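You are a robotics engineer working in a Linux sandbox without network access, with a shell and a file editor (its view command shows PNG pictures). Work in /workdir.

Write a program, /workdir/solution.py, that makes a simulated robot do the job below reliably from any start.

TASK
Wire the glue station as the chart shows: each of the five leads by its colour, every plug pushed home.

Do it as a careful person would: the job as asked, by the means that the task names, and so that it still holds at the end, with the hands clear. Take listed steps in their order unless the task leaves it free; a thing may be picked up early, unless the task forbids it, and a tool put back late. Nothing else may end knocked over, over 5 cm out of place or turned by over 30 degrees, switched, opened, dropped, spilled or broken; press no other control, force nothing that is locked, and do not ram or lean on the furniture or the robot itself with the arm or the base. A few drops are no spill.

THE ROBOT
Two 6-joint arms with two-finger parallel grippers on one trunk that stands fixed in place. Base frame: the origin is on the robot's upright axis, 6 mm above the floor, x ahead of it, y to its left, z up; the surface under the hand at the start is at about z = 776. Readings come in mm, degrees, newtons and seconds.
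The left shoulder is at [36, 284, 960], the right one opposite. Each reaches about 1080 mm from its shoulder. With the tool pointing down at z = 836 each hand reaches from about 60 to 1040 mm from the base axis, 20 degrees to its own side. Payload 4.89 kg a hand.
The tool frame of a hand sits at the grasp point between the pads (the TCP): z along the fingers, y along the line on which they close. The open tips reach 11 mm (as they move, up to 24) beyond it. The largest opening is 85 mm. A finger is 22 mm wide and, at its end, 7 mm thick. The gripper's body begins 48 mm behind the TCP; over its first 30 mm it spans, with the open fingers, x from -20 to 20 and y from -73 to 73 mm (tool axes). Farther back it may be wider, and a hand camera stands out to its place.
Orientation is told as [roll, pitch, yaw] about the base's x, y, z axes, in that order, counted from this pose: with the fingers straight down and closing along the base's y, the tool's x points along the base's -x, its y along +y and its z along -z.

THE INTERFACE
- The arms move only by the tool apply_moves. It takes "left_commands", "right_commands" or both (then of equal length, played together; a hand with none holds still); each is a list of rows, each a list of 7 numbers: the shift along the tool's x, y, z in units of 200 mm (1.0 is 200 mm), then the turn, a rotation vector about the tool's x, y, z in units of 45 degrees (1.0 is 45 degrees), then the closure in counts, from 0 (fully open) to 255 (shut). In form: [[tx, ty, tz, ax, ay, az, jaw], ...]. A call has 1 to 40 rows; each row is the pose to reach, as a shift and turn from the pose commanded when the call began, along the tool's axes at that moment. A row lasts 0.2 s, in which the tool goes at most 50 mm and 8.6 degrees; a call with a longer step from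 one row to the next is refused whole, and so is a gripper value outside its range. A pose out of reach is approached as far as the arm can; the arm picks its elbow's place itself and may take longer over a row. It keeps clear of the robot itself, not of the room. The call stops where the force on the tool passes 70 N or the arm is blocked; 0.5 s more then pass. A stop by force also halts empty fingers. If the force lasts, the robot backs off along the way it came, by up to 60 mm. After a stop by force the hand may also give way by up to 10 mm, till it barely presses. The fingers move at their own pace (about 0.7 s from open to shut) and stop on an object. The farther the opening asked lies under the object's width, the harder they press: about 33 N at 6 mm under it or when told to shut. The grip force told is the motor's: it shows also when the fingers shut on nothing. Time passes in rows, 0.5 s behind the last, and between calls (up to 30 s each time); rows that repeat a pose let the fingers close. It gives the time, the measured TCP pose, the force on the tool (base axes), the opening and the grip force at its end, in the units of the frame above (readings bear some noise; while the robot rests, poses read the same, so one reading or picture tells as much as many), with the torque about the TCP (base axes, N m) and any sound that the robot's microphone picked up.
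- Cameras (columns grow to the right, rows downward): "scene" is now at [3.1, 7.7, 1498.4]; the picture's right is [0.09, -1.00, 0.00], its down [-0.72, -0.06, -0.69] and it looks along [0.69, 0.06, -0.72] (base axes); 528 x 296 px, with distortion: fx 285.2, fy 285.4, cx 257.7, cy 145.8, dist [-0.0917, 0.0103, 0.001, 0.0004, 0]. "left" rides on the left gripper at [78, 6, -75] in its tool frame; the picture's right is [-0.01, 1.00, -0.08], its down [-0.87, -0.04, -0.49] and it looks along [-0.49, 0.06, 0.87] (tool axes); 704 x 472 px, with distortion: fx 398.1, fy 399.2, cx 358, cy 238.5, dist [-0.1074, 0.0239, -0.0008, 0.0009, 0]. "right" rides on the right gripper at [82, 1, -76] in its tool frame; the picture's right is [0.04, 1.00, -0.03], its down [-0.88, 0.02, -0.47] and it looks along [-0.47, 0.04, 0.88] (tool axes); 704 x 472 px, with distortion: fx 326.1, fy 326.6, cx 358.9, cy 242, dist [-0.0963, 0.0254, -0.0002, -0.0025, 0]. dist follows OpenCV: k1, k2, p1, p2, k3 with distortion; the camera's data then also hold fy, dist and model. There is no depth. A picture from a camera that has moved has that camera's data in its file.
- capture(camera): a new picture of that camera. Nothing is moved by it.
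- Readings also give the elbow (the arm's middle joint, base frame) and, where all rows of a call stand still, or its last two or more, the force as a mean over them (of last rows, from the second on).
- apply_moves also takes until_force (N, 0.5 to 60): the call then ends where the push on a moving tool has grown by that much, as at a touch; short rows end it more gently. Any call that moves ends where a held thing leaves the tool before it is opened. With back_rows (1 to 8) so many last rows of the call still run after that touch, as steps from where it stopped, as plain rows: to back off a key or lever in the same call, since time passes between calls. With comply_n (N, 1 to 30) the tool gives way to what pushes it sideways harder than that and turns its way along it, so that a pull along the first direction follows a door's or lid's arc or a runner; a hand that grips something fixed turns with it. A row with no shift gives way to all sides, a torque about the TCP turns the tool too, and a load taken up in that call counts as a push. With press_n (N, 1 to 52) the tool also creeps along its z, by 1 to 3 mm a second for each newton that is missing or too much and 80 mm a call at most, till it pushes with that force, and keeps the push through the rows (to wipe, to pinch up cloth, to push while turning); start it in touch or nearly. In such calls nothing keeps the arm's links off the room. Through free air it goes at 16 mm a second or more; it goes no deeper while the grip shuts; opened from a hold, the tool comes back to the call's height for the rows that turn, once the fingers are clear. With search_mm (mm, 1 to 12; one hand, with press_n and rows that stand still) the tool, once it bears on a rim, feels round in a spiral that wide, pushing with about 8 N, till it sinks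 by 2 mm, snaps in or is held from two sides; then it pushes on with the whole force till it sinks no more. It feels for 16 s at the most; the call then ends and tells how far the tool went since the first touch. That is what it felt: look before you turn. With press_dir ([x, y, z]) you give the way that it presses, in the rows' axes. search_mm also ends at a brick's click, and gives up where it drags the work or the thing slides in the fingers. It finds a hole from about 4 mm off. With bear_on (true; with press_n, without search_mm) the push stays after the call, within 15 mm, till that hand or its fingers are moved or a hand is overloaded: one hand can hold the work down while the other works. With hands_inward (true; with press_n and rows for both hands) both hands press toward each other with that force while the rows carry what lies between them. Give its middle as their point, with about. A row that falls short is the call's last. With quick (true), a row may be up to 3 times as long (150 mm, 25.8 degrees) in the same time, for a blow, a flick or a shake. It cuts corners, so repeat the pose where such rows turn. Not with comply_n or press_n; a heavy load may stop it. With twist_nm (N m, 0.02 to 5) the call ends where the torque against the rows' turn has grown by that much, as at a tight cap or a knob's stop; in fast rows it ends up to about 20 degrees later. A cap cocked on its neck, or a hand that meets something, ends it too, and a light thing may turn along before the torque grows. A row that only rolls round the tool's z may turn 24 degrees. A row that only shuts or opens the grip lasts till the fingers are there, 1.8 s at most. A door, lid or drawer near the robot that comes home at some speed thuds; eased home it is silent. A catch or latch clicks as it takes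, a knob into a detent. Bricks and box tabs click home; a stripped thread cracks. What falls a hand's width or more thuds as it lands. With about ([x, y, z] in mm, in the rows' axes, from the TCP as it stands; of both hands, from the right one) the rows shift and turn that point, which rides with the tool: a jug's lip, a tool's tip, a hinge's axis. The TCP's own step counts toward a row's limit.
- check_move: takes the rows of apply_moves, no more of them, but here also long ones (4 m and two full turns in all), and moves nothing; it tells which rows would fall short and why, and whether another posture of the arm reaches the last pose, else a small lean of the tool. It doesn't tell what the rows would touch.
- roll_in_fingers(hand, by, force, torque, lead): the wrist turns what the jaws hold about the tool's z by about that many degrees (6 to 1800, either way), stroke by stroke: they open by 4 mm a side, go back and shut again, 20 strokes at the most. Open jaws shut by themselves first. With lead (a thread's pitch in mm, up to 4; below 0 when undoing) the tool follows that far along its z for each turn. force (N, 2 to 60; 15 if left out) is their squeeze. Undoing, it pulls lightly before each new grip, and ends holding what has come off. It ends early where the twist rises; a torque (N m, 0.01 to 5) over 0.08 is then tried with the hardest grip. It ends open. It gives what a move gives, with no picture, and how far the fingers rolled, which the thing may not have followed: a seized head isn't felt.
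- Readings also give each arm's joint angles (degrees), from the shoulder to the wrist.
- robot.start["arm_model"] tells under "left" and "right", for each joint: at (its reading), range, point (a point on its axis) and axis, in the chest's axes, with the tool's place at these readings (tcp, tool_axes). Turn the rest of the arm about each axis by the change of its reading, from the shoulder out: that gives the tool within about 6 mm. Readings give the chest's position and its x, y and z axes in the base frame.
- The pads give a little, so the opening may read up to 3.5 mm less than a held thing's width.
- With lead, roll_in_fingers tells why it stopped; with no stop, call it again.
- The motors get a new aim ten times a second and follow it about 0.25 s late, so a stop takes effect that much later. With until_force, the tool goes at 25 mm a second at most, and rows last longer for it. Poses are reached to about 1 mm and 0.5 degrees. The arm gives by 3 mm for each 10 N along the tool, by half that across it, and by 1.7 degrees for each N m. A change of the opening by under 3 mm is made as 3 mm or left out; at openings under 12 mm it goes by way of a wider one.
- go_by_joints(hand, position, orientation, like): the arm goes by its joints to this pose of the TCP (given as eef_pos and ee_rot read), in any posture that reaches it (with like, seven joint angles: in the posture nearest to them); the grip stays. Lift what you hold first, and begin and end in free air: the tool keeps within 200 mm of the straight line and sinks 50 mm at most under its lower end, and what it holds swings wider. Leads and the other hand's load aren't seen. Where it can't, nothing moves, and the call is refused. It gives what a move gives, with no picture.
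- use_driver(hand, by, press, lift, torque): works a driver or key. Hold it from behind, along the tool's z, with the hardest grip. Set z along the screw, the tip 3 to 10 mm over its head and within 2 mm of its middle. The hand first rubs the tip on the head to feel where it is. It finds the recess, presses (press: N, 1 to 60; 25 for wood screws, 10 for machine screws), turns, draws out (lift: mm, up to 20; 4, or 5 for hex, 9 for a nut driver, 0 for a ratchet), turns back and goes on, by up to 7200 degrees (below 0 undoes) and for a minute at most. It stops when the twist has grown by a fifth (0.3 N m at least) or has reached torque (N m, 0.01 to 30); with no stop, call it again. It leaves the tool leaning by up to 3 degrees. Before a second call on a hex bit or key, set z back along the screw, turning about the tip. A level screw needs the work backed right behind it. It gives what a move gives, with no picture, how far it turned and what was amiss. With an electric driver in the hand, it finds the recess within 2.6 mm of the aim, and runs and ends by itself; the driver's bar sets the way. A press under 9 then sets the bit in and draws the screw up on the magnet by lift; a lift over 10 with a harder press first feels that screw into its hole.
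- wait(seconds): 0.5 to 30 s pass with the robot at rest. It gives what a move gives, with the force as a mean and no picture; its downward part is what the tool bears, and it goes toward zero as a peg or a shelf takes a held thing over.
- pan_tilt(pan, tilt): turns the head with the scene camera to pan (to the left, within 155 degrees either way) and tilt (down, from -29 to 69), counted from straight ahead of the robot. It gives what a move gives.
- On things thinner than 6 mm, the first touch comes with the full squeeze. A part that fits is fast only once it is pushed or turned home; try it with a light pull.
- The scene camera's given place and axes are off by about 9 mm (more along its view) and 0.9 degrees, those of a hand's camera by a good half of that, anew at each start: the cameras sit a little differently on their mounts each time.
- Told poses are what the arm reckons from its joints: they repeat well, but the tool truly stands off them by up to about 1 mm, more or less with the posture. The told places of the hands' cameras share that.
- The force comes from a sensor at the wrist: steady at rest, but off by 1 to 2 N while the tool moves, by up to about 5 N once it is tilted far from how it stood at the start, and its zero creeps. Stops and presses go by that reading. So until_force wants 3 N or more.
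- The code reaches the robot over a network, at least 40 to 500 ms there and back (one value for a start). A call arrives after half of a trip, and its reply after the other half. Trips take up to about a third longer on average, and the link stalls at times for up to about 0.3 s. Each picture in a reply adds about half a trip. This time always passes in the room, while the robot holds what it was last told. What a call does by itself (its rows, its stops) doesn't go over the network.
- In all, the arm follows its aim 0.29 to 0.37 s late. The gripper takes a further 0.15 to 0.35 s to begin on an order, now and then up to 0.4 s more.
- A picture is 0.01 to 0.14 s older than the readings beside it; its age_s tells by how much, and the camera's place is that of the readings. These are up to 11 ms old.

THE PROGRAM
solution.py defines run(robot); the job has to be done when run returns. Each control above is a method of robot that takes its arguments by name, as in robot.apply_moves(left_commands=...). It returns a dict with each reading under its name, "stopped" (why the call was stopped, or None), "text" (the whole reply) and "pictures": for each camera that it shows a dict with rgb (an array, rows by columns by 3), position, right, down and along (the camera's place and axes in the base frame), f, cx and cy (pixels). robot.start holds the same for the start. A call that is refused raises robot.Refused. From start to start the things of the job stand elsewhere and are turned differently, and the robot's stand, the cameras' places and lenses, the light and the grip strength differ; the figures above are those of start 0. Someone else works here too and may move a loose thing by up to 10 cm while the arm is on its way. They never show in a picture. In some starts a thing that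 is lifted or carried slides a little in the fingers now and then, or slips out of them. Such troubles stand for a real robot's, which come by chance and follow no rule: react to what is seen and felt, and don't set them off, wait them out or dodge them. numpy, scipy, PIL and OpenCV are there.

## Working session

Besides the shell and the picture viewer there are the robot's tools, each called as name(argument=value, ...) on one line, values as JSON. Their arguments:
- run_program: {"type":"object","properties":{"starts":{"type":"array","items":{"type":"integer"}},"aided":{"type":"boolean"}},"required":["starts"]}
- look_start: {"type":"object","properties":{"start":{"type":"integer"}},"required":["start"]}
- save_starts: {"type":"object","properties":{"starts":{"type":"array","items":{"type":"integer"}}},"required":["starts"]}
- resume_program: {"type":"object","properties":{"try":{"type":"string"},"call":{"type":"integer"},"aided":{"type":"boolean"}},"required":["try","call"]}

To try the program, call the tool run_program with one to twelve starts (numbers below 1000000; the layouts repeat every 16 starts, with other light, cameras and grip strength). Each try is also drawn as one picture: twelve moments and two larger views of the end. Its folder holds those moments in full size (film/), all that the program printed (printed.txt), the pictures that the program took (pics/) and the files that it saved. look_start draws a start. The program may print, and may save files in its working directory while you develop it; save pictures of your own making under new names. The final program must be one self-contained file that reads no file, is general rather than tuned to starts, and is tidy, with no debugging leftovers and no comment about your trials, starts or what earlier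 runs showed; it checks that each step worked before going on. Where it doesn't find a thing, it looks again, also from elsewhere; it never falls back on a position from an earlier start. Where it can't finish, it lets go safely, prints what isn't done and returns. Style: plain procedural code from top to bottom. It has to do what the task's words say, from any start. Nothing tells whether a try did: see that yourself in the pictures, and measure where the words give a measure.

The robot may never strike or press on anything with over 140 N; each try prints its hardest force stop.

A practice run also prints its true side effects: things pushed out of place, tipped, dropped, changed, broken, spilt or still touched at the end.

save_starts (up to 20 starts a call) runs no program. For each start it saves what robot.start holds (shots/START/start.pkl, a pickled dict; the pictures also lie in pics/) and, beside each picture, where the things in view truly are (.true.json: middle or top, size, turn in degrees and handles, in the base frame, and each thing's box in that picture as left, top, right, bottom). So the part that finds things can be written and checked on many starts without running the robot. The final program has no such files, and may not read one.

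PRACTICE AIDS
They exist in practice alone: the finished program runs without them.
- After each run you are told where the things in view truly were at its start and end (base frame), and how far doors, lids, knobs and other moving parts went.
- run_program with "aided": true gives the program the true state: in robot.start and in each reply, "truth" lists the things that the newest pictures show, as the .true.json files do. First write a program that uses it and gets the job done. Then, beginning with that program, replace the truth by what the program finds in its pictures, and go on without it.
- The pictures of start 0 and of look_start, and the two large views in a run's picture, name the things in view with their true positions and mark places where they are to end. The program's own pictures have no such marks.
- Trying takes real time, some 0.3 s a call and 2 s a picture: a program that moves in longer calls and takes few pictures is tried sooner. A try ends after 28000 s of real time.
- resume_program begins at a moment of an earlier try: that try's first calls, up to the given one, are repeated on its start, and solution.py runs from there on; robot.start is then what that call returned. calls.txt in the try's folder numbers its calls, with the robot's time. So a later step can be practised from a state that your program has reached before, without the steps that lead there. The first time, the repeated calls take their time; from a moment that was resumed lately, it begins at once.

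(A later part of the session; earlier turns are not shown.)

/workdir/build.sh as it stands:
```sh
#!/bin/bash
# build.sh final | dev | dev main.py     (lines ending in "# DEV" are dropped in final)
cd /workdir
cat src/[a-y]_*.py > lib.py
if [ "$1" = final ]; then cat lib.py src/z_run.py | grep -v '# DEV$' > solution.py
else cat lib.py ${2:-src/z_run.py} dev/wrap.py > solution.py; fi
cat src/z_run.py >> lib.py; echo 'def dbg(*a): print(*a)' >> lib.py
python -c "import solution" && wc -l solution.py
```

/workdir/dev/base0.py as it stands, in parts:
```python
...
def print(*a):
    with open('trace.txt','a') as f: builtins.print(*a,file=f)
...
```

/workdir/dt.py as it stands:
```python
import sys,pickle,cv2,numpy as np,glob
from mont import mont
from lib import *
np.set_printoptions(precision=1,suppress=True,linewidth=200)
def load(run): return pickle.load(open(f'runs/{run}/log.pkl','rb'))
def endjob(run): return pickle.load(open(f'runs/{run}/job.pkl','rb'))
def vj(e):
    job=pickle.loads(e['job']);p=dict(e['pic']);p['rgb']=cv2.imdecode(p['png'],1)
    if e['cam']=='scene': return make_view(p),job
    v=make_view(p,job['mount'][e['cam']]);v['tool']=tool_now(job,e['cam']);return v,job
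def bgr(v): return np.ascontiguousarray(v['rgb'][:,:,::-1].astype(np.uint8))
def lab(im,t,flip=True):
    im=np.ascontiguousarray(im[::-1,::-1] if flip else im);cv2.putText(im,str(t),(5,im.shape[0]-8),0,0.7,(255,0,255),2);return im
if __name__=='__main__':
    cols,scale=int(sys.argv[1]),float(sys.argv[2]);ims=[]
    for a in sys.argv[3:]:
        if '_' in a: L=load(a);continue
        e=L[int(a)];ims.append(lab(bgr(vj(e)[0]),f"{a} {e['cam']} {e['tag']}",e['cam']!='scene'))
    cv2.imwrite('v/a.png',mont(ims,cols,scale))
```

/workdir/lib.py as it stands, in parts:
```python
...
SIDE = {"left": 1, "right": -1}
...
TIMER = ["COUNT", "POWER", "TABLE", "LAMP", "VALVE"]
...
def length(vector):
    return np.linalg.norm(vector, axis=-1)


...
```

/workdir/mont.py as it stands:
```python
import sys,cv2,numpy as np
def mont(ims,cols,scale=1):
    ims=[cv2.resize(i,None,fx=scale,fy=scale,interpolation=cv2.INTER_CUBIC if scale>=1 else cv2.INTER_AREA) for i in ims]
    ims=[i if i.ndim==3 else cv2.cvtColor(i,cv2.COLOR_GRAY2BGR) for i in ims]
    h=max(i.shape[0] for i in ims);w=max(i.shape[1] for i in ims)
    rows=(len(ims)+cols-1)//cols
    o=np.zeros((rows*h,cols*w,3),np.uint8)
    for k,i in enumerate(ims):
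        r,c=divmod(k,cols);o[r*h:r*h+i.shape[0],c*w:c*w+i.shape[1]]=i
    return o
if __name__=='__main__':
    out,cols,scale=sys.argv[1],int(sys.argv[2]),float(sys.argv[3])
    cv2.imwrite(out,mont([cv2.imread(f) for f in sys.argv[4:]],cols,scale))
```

View /workdir/v/a.png

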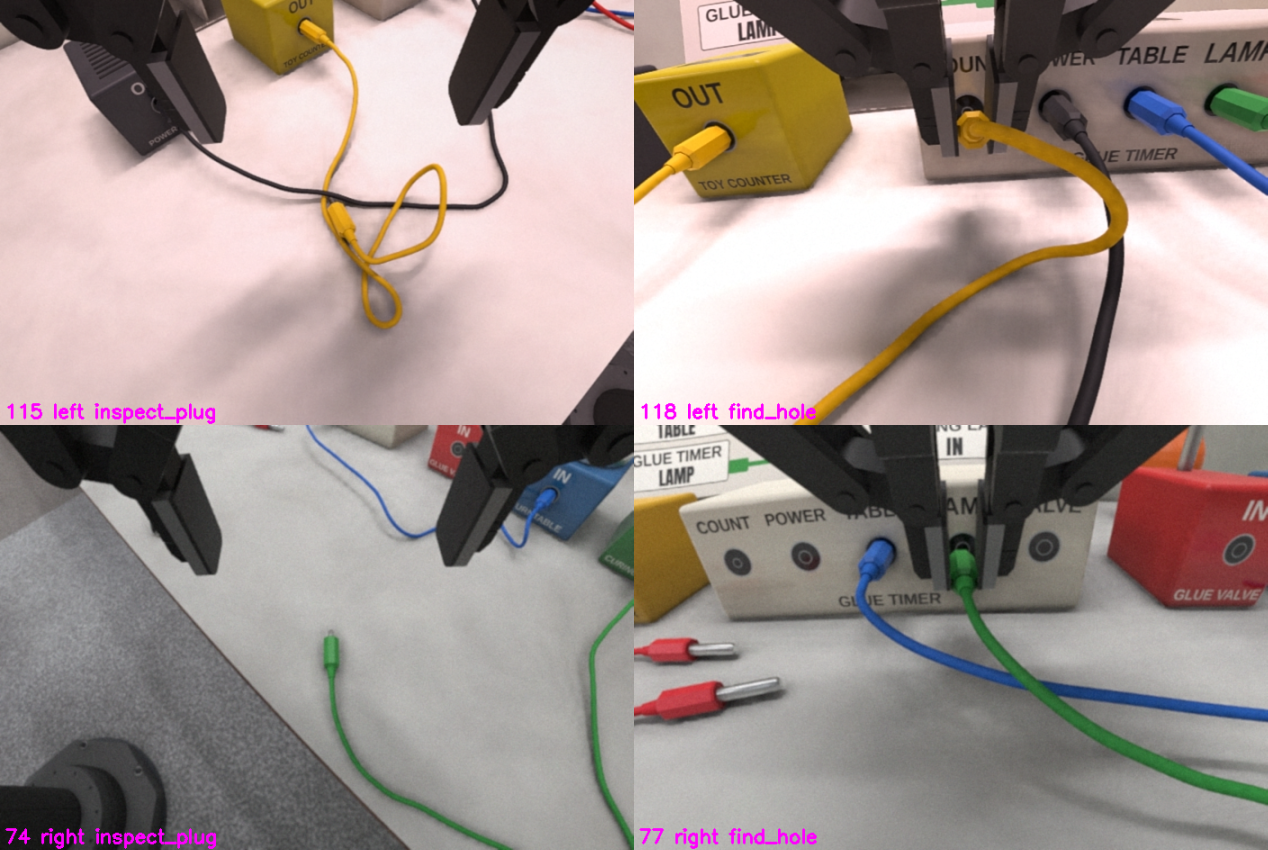

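```bash
cd /workdir && python - <<'E'
from dt import *
for r in (58,54,57):
    j=endjob(f'027_start{r}')
    for h in SIDE:
        print(r,h,'mount',j['mount'][h])
        P=np.array([j['sockets'][h][n] for n in TIMER]);print('   gaps',length(np.diff(P,axis=0)),'y',P[:,1],'z',P[:,2])
E
grep -E "HEARD snap" runs/027_start58/trace.txt | cut -c1-130; awk '/#280 pic/,/#289 /' runs/027_start58/trace.txt | cut -c1-150;  awk '/#327 pic/,/#338 /' runs/027_start58/trace.txt | cut -c1-150
```

```text
58 left mount [-2.8  0.4 -2.7  0.  -0.6  0.1]
   gaps [41.1 41.1 41.  41. ] y [ -48.6  -89.6 -130.6 -171.5 -212.5] z [733.8 733.8 733.9 733.9 733.8]
58 right mount [ 2.6 -1.5  1.5 -0.1  0.2  0. ]
   gaps [41. 41. 41. 41.] y [ -47.5  -88.5 -129.6 -170.5 -211.5] z [733.9 733.7 733.6 733.5 733.5]
54 left mount [ 2.9  0.7 -0.2  0.   0.3 -0.5]
   gaps [45.3 45.3 45.2 45.1] y [117.8  72.8  27.7 -17.2 -62. ] z [754.2 754.2 754.3 754.4 754.5]
54 right mount [ 3.6 -1.3  0.7 -0.2 -0.4  0.1]
   gaps [45.3 45.3 45.2 45.3] y [117.7  72.6  27.6 -17.4 -62.3] z [755.3 755.2 755.1 755.2 755.2]
57 left mount [-1.9  1.1 -1.3 -0.2 -0.3  0.3]
   gaps [45.9 45.9 45.9 45.8] y [178.1 132.2  86.3  40.4  -5.3] z [799.6 799.6 799.5 799.5 799.6]
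57 right mount [ 2.6 -6.4 -8.2 -0.1 -0.4 -0.5]
   gaps [45.8 45.9 45.8 45.8] y [178.  132.2  86.4  40.6  -5.2] z [798.4 798.4 798.4 798.2 798.2]
  #112 t=229/248 nudge right n=2 [888.6, 73.5, 756.2] [0.1, -29.1, -2.5] F [-14.6, 0.5, 1.1] op 11.6 g36 HEARD snap 
  #198 t=485/572 nudge right n=2 [845.8, -428.3, 748.9] [0.3, -29.5, -2.5] F [-15.8, 1.2, 0.9] op 6.8 g61 HEARD snap 
  #227 t=550/647 nudge right n=2 [877.9, -128.6, 755.7] [0.1, -29.7, -2.5] F [-8.7, 1.0, 0.5] op 11.6 g36 HEARD snap 
  #256 t=617/773 nudge right n=2 [860.7, -538.2, 755.6] [0.0, -29.5, -2.4] F [-10.5, 1.3, 1.8] op 12.0 g36 HEARD snap 
  #334 t=760/964 nudge right n=2 [877.1, -170.1, 755.5] [-0.3, -29.3, -2.3] F [-15.3, 1.5, 1.7] op 11.6 g40 HEARD snap 
  #366 t=835/1089 nudge right n=2 [870.4, -321.5, 755.6] [0.2, -29.1, -2.5] F [-10.6, 1.4, 1.7] op 11.6 g40 HEARD snap 
  #413 t=979/1342 nudge right n=2 [856.5, -209.7, 748.3] [0.1, -29.7, -2.6] F [-16.0, 0.7, 2.2] op 6.8 g61 HEARD snap 
  #453 t=1070/1482 nudge left n=2 [875.2, 214.3, 749.2] [-0.1, -29.3, -2.7] F [-18.4, 2.2, 2.3] op 6.8 g61 HEARD snap 
  #481 t=1135/1580 nudge left n=2 [879.7, -88.8, 755.6] [0.0, -29.6, -2.7] F [-13.5, 3.4, 2.0] op 11.6 g40 HEARD snap 
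  #522 t=1231/1742 nudge left n=2 [863.5, -46.3, 748.9] [0.0, -29.3, -2.4] F [-19.6, 2.8, 2.3] op 6.8 g61 HEARD snap 
  #280 pic 77 right find_hole
  #281 t=682/854 find_hole right n=8 [869.4, -168.7, 754.1] [-0.2, -29.7, -2.2] F [1.2, 0.8, 0.2] op 12.0 g39  stopped in row 7 (right hand): the forc
  #282 t=683/856 nudge right n=2 [869.3, -168.4, 753.9] [0.2, -29.9, -3.0] F [-5.6, -0.6, 1.3] op 12.0 g40  
  #283 t=685/858 nudge right n=2 [869.5, -168.4, 754.2] [0.1, -29.4, -2.9] F [-13.8, -0.4, 1.5] op 12.0 g39  
  #284 t=686/859 nudge right n=2 [869.5, -168.4, 754.3] [0.1, -29.3, -2.8] F [-20.7, -0.2, 3.6] op 12.0 g40  
  #285 t=688/861 nudge right n=1 [869.6, -168.5, 754.4] [0.1, -29.8, -2.8] F [1.3, 1.2, -0.2] op 12.0 g40  
  #286 t=690/865 nudge right n=8 [864.0, -168.2, 754.4] [0.0, -29.9, -2.8] F [1.8, 0.9, 0.0] op 12.0 g39  
  #287 t=691/867 find_hole right n=1 [863.1, -169.1, 756.5] [-0.1, -30.4, -2.2] F [1.8, 1.1, 0.2] op 12.0 g39  
  #288 t=693/870 find_hole right n=2 [862.7, -169.0, 758.5] [-0.1, -30.4, -2.2] F [1.7, 1.1, -0.3] op 12.0 g39  
  #289 pic 78 right find_hole
  #327 pic 82 right find_hole
  #328 t=752/954 find_hole right n=8 [869.9, -171.1, 755.3] [0.2, -29.9, -2.2] F [2.6, 2.4, -0.2] op 11.6 g39  stopped in row 6 (right hand): the forc
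  #329 t=753/955 nudge right n=2 [870.0, -170.9, 755.4] [0.1, -29.9, -2.5] F [-4.4, 2.6, 1.3] op 11.6 g39  
  #330 t=754/957 nudge right n=2 [871.0, -170.4, 755.5] [0.1, -29.6, -2.5] F [-10.0, 3.1, 1.2] op 11.6 g39  
  #331 t=756/958 nudge right n=2 [872.5, -170.2, 755.3] [0.1, -29.4, -2.5] F [-13.2, 3.5, 1.3] op 11.6 g39  
  #332 t=757/960 nudge right n=2 [873.3, -170.4, 755.2] [0.1, -29.3, -2.4] F [-16.1, 3.6, 1.4] op 11.6 g39  
  #333 t=759/962 nudge right n=2 [875.4, -170.3, 755.4] [-0.2, -29.3, -2.3] F [-15.2, 1.8, 1.3] op 11.6 g39  
  #334 t=760/964 nudge right n=2 [877.1, -170.1, 755.5] [-0.3, -29.3, -2.3] F [-15.3, 1.5, 1.7] op 11.6 g40 HEARD snap 
  #335 t=762/965 nudge right n=1 [876.8, -170.2, 755.1] [-0.1, -29.9, -2.2] F [-0.2, 4.3, -1.5] op 11.6 g39  
find_hole (right, green, ([ 877.5 -169.4  754.9], -2.49, 30.00)) -> True
  #336 t=764/967 nudge right n=3 [877.8, -170.6, 757.0] [-0.1, -30.0, -2.7] F [1.1, 0.5, 0.1] op 20.4 g0  
  #337 t=767/969 nudge right n=4 [845.0, -169.0, 812.9] [0.0, -30.0, -2.7] F [1.7, 0.4, -0.2] op 20.4 g0  
  #338 t=770/971 nudge right n=3 [845.0, -169.2, 812.8] [0.0, -30.0, -2.7] F [2.3, 0.9, 0.5] op 85.2 g0  
```

```bash
cd /workdir && bash build.sh final && grep -n -i -E "dbg|DEV$|pickle|open\(|truth" solution.py; awk 'length>120' solution.py | wc -l; rm -rf /tmp/src_028; cp -r src /tmp/src_028; md5sum solution.py
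```

```text
1518 solution.py
0
17791aeb639787d8350d975b71cf4c98  solution.py
```

run_program(starts=[60,61,62,63,71])

```text
start 60: the program ran to its end; ended at 1210 s after 487 calls; force stops 0; side effects: none; picture: runs/028_start60/film.png
truly, at the start (base frame, mm): black lead middle [678.0, 226.0, 768.0]; black plug middle [577.0, 92.0, 767.0], turned 164.0 degrees; black plug middle [623.0, 114.0, 767.0], turned -70.0 degrees; yellow lead middle [729.0, -260.0, 763.0]; yellow plug middle [789.0, -94.0, 767.0], turned 127.0 degrees; yellow plug middle [830.0, -177.0, 767.0], turned -157.0 degrees; red lead middle [717.0, 295.0, 766.0]; red plug middle [773.0, 134.0, 767.0], turned -52.0 degrees; red plug middle [809.0, 155.0, 767.0], turned 26.0 degrees; blue lead middle [663.0, -138.0, 764.0]; blue plug middle [715.0, 23.0, 767.0], turned -26.0 degrees; blue plug middle [752.0, 6.0, 767.0], turned -24.0 degrees; green lead middle [589.0, -244.0, 765.0]; green plug middle [582.0, -65.0, 767.0], turned 12.0 degrees; green plug middle [587.0, -122.0, 767.0], turned 2.0 degrees
truly, at the end (base frame, mm): black lead middle [728.0, 201.0, 781.0]; black plug middle [826.0, 26.0, 801.0], turned -171.0 degrees; yellow lead middle [686.0, 182.0, 776.0]; yellow plug middle [822.0, 203.0, 801.0], turned -81.0 degrees; yellow plug middle [826.0, 71.0, 801.0], turned 91.0 degrees; red lead middle [694.0, -199.0, 782.0]; red plug middle [839.0, -109.0, 801.0], turned -69.0 degrees; red plug middle [844.0, -231.0, 801.0], turned 90.0 degrees; blue lead middle [727.0, -204.0, 777.0]; blue plug middle [837.0, -19.0, 801.0], turned -8.0 degrees; green lead middle [784.0, -278.0, 788.0]; green plug middle [840.0, -468.0, 801.0], turned -91.0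 degrees; green plug middle [828.0, -64.0, 801.0], turned 91.0 degrees
truly, parts that move: bench cleaner bottle trigger turns from 0 (shut) to 20 (open) degrees: -0 at the start, -0 to -0 on the way, -0 at the end

start 61: the program ran to its end; ended at 1295 s after 497 calls; force stops 0; side effects: none; picture: runs/028_start61/film.png
truly, at the start (base frame, mm): black lead middle [599.0, 281.0, 769.0]; black plug middle [584.0, 120.0, 773.0], turned -52.0 degrees; black plug middle [714.0, 142.0, 773.0], turned -168.0 degrees; yellow lead middle [807.0, -270.0, 770.0]; yellow plug middle [714.0, -192.0, 773.0], turned -96.0 degrees; yellow plug middle [752.0, -107.0, 773.0], turned -137.0 degrees; red lead middle [784.0, 310.0, 769.0]; red plug middle [796.0, 156.0, 773.0], turned 158.0 degrees; red plug middle [816.0, 149.0, 773.0], turned -44.0 degrees; blue lead middle [649.0, -186.0, 770.0]; blue plug middle [620.0, -15.0, 773.0], turned -180.0 degrees; blue plug middle [662.0, -14.0, 773.0], turned -92.0 degrees; green lead middle [598.0, -314.0, 769.0]; green plug middle [587.0, -152.0, 773.0], turned 92.0 degrees; green plug middle [641.0, -157.0, 773.0], turned 54.0 degrees
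truly, at the end (base frame, mm): black lead middle [734.0, 214.0, 782.0]; black plug middle [856.0, 46.0, 805.0], turned -149.0 degrees; black plug middle [873.0, 382.0, 805.0], turned 159.0 degrees; yellow lead middle [719.0, 189.0, 785.0]; yellow plug middle [860.0, 89.0, 805.0], turned -92.0 degrees; yellow plug middle [867.0, 226.0, 805.0], turned -84.0 degrees; red lead middle [733.0, -149.0, 785.0]; red plug middle [854.0, -211.0, 806.0], turned 87.0 degrees; red plug middle [861.0, -84.0, 806.0], turned 88.0 degrees; blue lead middle [730.0, -194.0, 786.0]; blue plug middle [865.0, 2.0, 806.0], turned -36.0 degrees; blue plug middle [848.0, -330.0, 806.0], turned 97.0 degrees; green lead middle [728.0, -242.0, 783.0]; green plug middle [852.0, -40.0, 806.0], turned 57.0 degrees; green plug middle [831.0, -449.0, 806.0], turned 33.0 degrees
truly, parts that move: bench cleaner bottle trigger turns from 0 (shut) to 20 (open) degrees: -0 at the start, -0 to -0 on the way, -0 at the end

start 62: the program ran to its end; ended at 1593 s after 720 calls; force stops 0; side effects: none; picture: runs/028_start62/film.png
truly, at the start (base frame, mm): black lead middle [550.0, 154.0, 773.0]; black plug middle [539.0, -15.0, 777.0], turned 13.0 degrees; black plug middle [614.0, 18.0, 777.0], turned -25.0 degrees; yellow lead middle [726.0, -307.0, 774.0]; yellow plug middle [699.0, -158.0, 777.0], turned -146.0 degrees; yellow plug middle [779.0, -144.0, 777.0], turned 161.0 degrees; red lead middle [654.0, 327.0, 773.0]; red plug middle [735.0, 148.0, 777.0], turned 102.0 degrees; red plug middle [753.0, 232.0, 777.0], turned 0.0 degrees; blue lead middle [687.0, -145.0, 774.0]; blue plug middle [666.0, 16.0, 777.0], turned -29.0 degrees; blue plug middle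 [768.0, -1.0, 777.0], turned -53.0 degrees; green lead middle [658.0, -284.0, 776.0]; green plug middle [594.0, -119.0, 777.0], turned 45.0 degrees; green plug middle [621.0, -153.0, 777.0], turned -58.0 degrees
truly, at the end (base frame, mm): black lead middle [684.0, 192.0, 783.0]; black plug middle [822.0, 27.0, 809.0], turned 144.0 degrees; black plug middle [797.0, 366.0, 810.0], turned 89.0 degrees; yellow lead middle [669.0, 126.0, 785.0]; yellow plug middle [821.0, 70.0, 809.0], turned -83.0 degrees; yellow plug middle [811.0, 210.0, 809.0], turned 79.0 degrees; red lead middle [689.0, -169.0, 787.0]; red plug middle [841.0, -101.0, 809.0], turned 108.0 degrees; red plug middle [850.0, -230.0, 810.0], turned -82.0 degrees; blue lead middle [761.0, -224.0, 785.0]; blue plug middle [835.0, -15.0, 809.0], turned 73.0 degrees; green lead middle [740.0, -289.0, 788.0]; green plug middle [828.0, -59.0, 809.0], turned 60.0 degrees; green plug middle [857.0, -471.0, 810.0], turned 115.0 degrees

start 63: the program ran to its end; ended at 1303 s after 538 calls; force stops 0; side effects: none; picture: runs/028_start63/film.png
truly, at the start (base frame, mm): black lead middle [531.0, 188.0, 787.0]; black plug middle [635.0, 41.0, 791.0], turned 164.0 degrees; black plug middle [647.0, 98.0, 791.0], turned 13.0 degrees; yellow lead middle [672.0, -297.0, 787.0]; yellow plug middle [714.0, -147.0, 791.0], turned -157.0 degrees; yellow plug middle [760.0, -159.0, 791.0], turned 145.0 degrees; red lead middle [709.0, 215.0, 787.0]; red plug middle [712.0, 77.0, 791.0], turned -153.0 degrees; red plug middle [800.0, 54.0, 791.0], turned -29.0 degrees; blue lead middle [501.0, -304.0, 788.0]; blue plug middle [588.0, -148.0, 791.0], turned -32.0 degrees; blue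 plug middle [619.0, -177.0, 791.0], turned -51.0 degrees; green lead middle [405.0, -409.0, 774.0]; green plug middle [473.0, -260.0, 791.0], turned -41.0 degrees; green plug middle [509.0, -285.0, 791.0], turned -33.0 degrees
truly, at the end (base frame, mm): black lead middle [661.0, 137.0, 802.0]; black plug middle [784.0, -42.0, 825.0], turned -55.0 degrees; black plug middle [807.0, 304.0, 825.0], turned -79.0 degrees; yellow lead middle [721.0, -38.0, 813.0]; yellow plug middle [799.0, 143.0, 825.0], turned 99.0 degrees; yellow plug middle [789.0, 2.0, 825.0], turned -94.0 degrees; red lead middle [702.0, -208.0, 809.0]; red plug middle [786.0, -175.0, 825.0], turned -93.0 degrees; red plug middle [776.0, -305.0, 825.0], turned -91.0 degrees; blue lead middle [634.0, -248.0, 799.0]; blue plug middle [792.0, -87.0, 825.0], turned 54.0 degrees; blue plug middle [769.0, -428.0, 825.0], turned 9.0 degrees; green lead middle [650.0, -335.0, 798.0]; green plug middle [778.0, -130.0, 824.0], turned 16.0 degrees; green plug middle [749.0, -549.0, 824.0], turned -94.0 degrees
truly, parts that move: bench cleaner bottle trigger turns from 0 (shut) to 20 (open) degrees: -0 at the start, -0 to -0 on the way, -0 at the end

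start 71: the program ran to its end; ended at 1745 s after 645 calls; force stops 0; side effects: none; picture: runs/028_start71/film.png
truly, at the start (base frame, mm): black lead middle [687.0, 181.0, 704.0]; black plug middle [581.0, 99.0, 707.0], turned 173.0 degrees; black plug middle [597.0, 61.0, 706.0], turned -148.0 degrees; yellow lead middle [714.0, -371.0, 705.0]; yellow plug middle [773.0, -233.0, 707.0], turned -118.0 degrees; yellow plug middle [807.0, -250.0, 707.0], turned -122.0 degrees; red lead middle [655.0, 92.0, 704.0]; red plug middle [733.0, -46.0, 706.0], turned -141.0 degrees; red plug middle [764.0, -24.0, 706.0], turned -147.0 degrees; blue lead middle [710.0, -219.0, 703.0]; blue plug middle [624.0, -85.0, 706.0], turned -147.0 degrees; blue plug middle [659.0, -68.0, 706.0], turned -154.0 degrees; green lead middle [625.0, -401.0, 704.0]; green plug middle [549.0, -273.0, 706.0], turned -163.0 degrees; green plug middle [584.0, -258.0, 706.0], turned 34.0 degrees
truly, at the end (base frame, mm): black lead middle [743.0, 61.0, 721.0]; black plug middle [828.0, -48.0, 737.0], turned 89.0 degrees; black plug middle [834.0, 260.0, 737.0], turned 89.0 degrees; yellow lead middle [781.0, -29.0, 726.0]; yellow plug middle [833.0, 117.0, 737.0], turned -80.0 degrees; yellow plug middle [830.0, -8.0, 737.0], turned -90.0 degrees; red lead middle [725.0, -173.0, 717.0]; red plug middle [836.0, -170.0, 737.0], turned -113.0 degrees; red plug middle [833.0, -285.0, 737.0], turned -96.0 degrees; blue lead middle [776.0, -188.0, 724.0]; blue plug middle [831.0, -395.0, 737.0], turned -128.0 degrees; blue plug middle [837.0, -89.0, 737.0], turned 89.0 degrees; green lead middle [800.0, -303.0, 720.0]; green plug middle [826.0, -129.0, 737.0],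 turned -89.0 degrees; green plug middle [818.0, -504.0, 737.0], turned -94.0 degrees
```

```bash
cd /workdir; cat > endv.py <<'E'
import sys,glob,cv2,numpy as np
from mont import mont
ims=[]
for r in sys.argv[1:]:
    fs=sorted(glob.glob(f'runs/{r}/pics/*.png'),key=lambda f:int(f.split('/')[-1].split('_')[0]))[-10:]
    for f in fs:
        im=cv2.imread(f)[::-1,::-1];h,w=im.shape[:2];im=np.ascontiguousarray(im[h//2-90:h//2+110,w//2-75:w//2+75])
        cv2.putText(im,r[-2:]+' '+f.split('/')[-1][:3],(3,192),0,0.5,(255,0,255),1);ims.append(im)
cv2.imwrite('v/a.png',mont(ims,10,1.0))
E
python endv.py 028_start60 028_start61 028_start62 028_start63 028_start71; tail -3 runs/028_start60/calls.txt | cut -c1-300; grep -c -i thud runs/028_*/calls.txt; cat runs/028_*/printed.txt | cut -c1-100 | head
```

```text
485 1205.4 s apply_moves
486 1205.7 s capture
487 1209.6 s apply_moves
runs/028_start60/calls.txt:0
runs/028_start61/calls.txt:0
runs/028_start62/calls.txt:0
runs/028_start63/calls.txt:0
runs/028_start71/calls.txt:0
```

View /workdir/v/a.png

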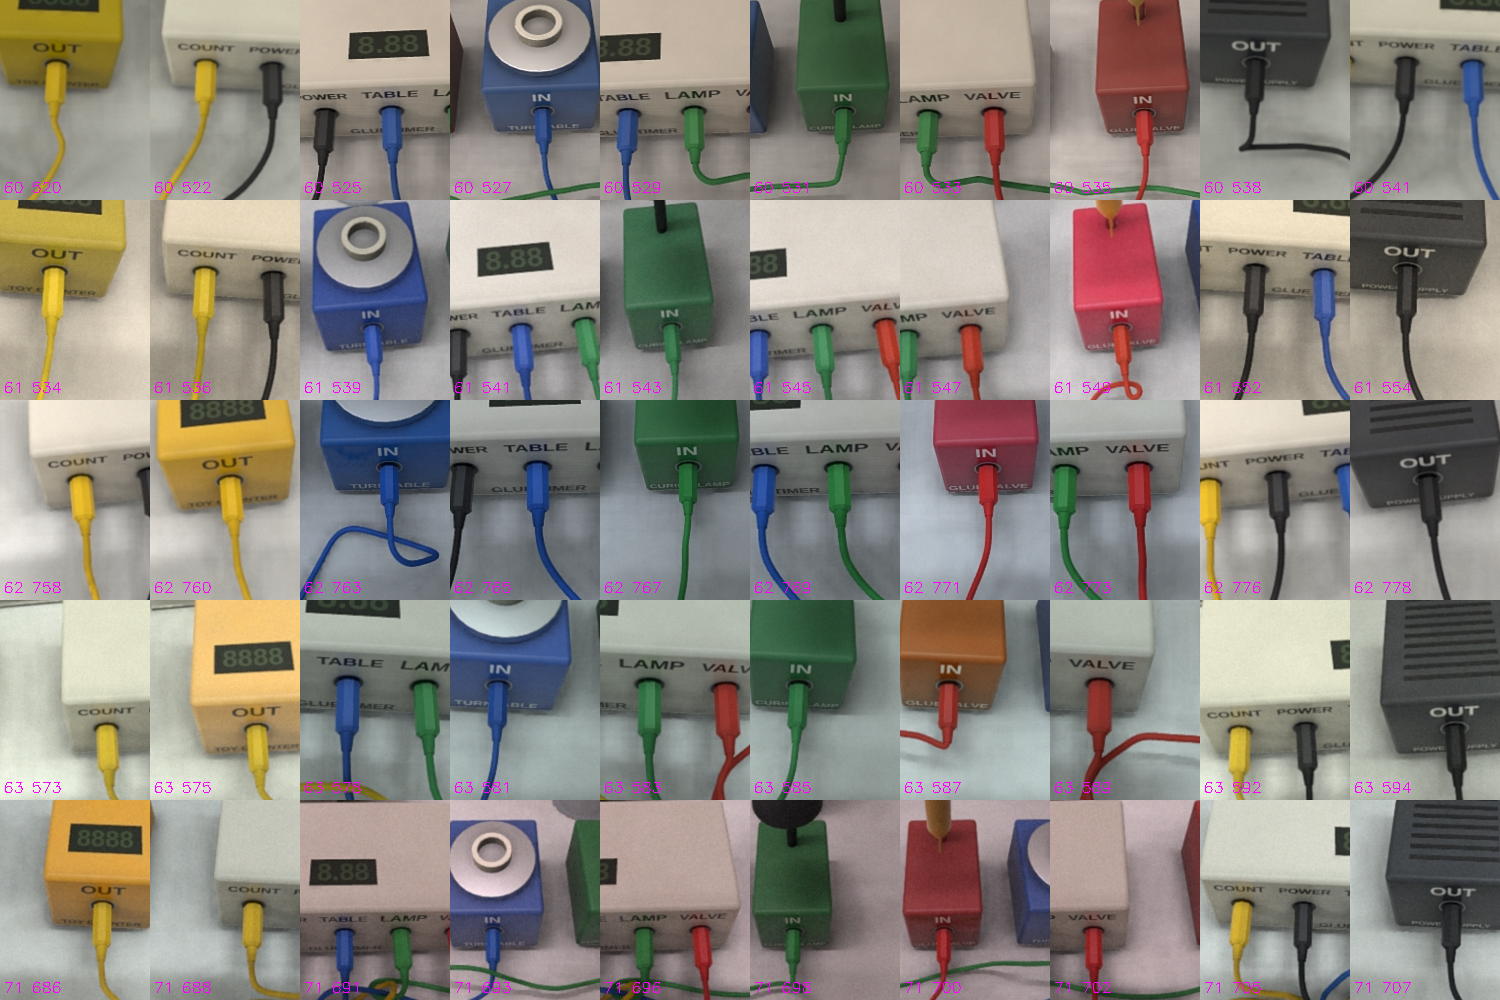

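```bash
cd /workdir && md5sum solution.py
```

```text
17791aeb639787d8350d975b71cf4c98  solution.py
```

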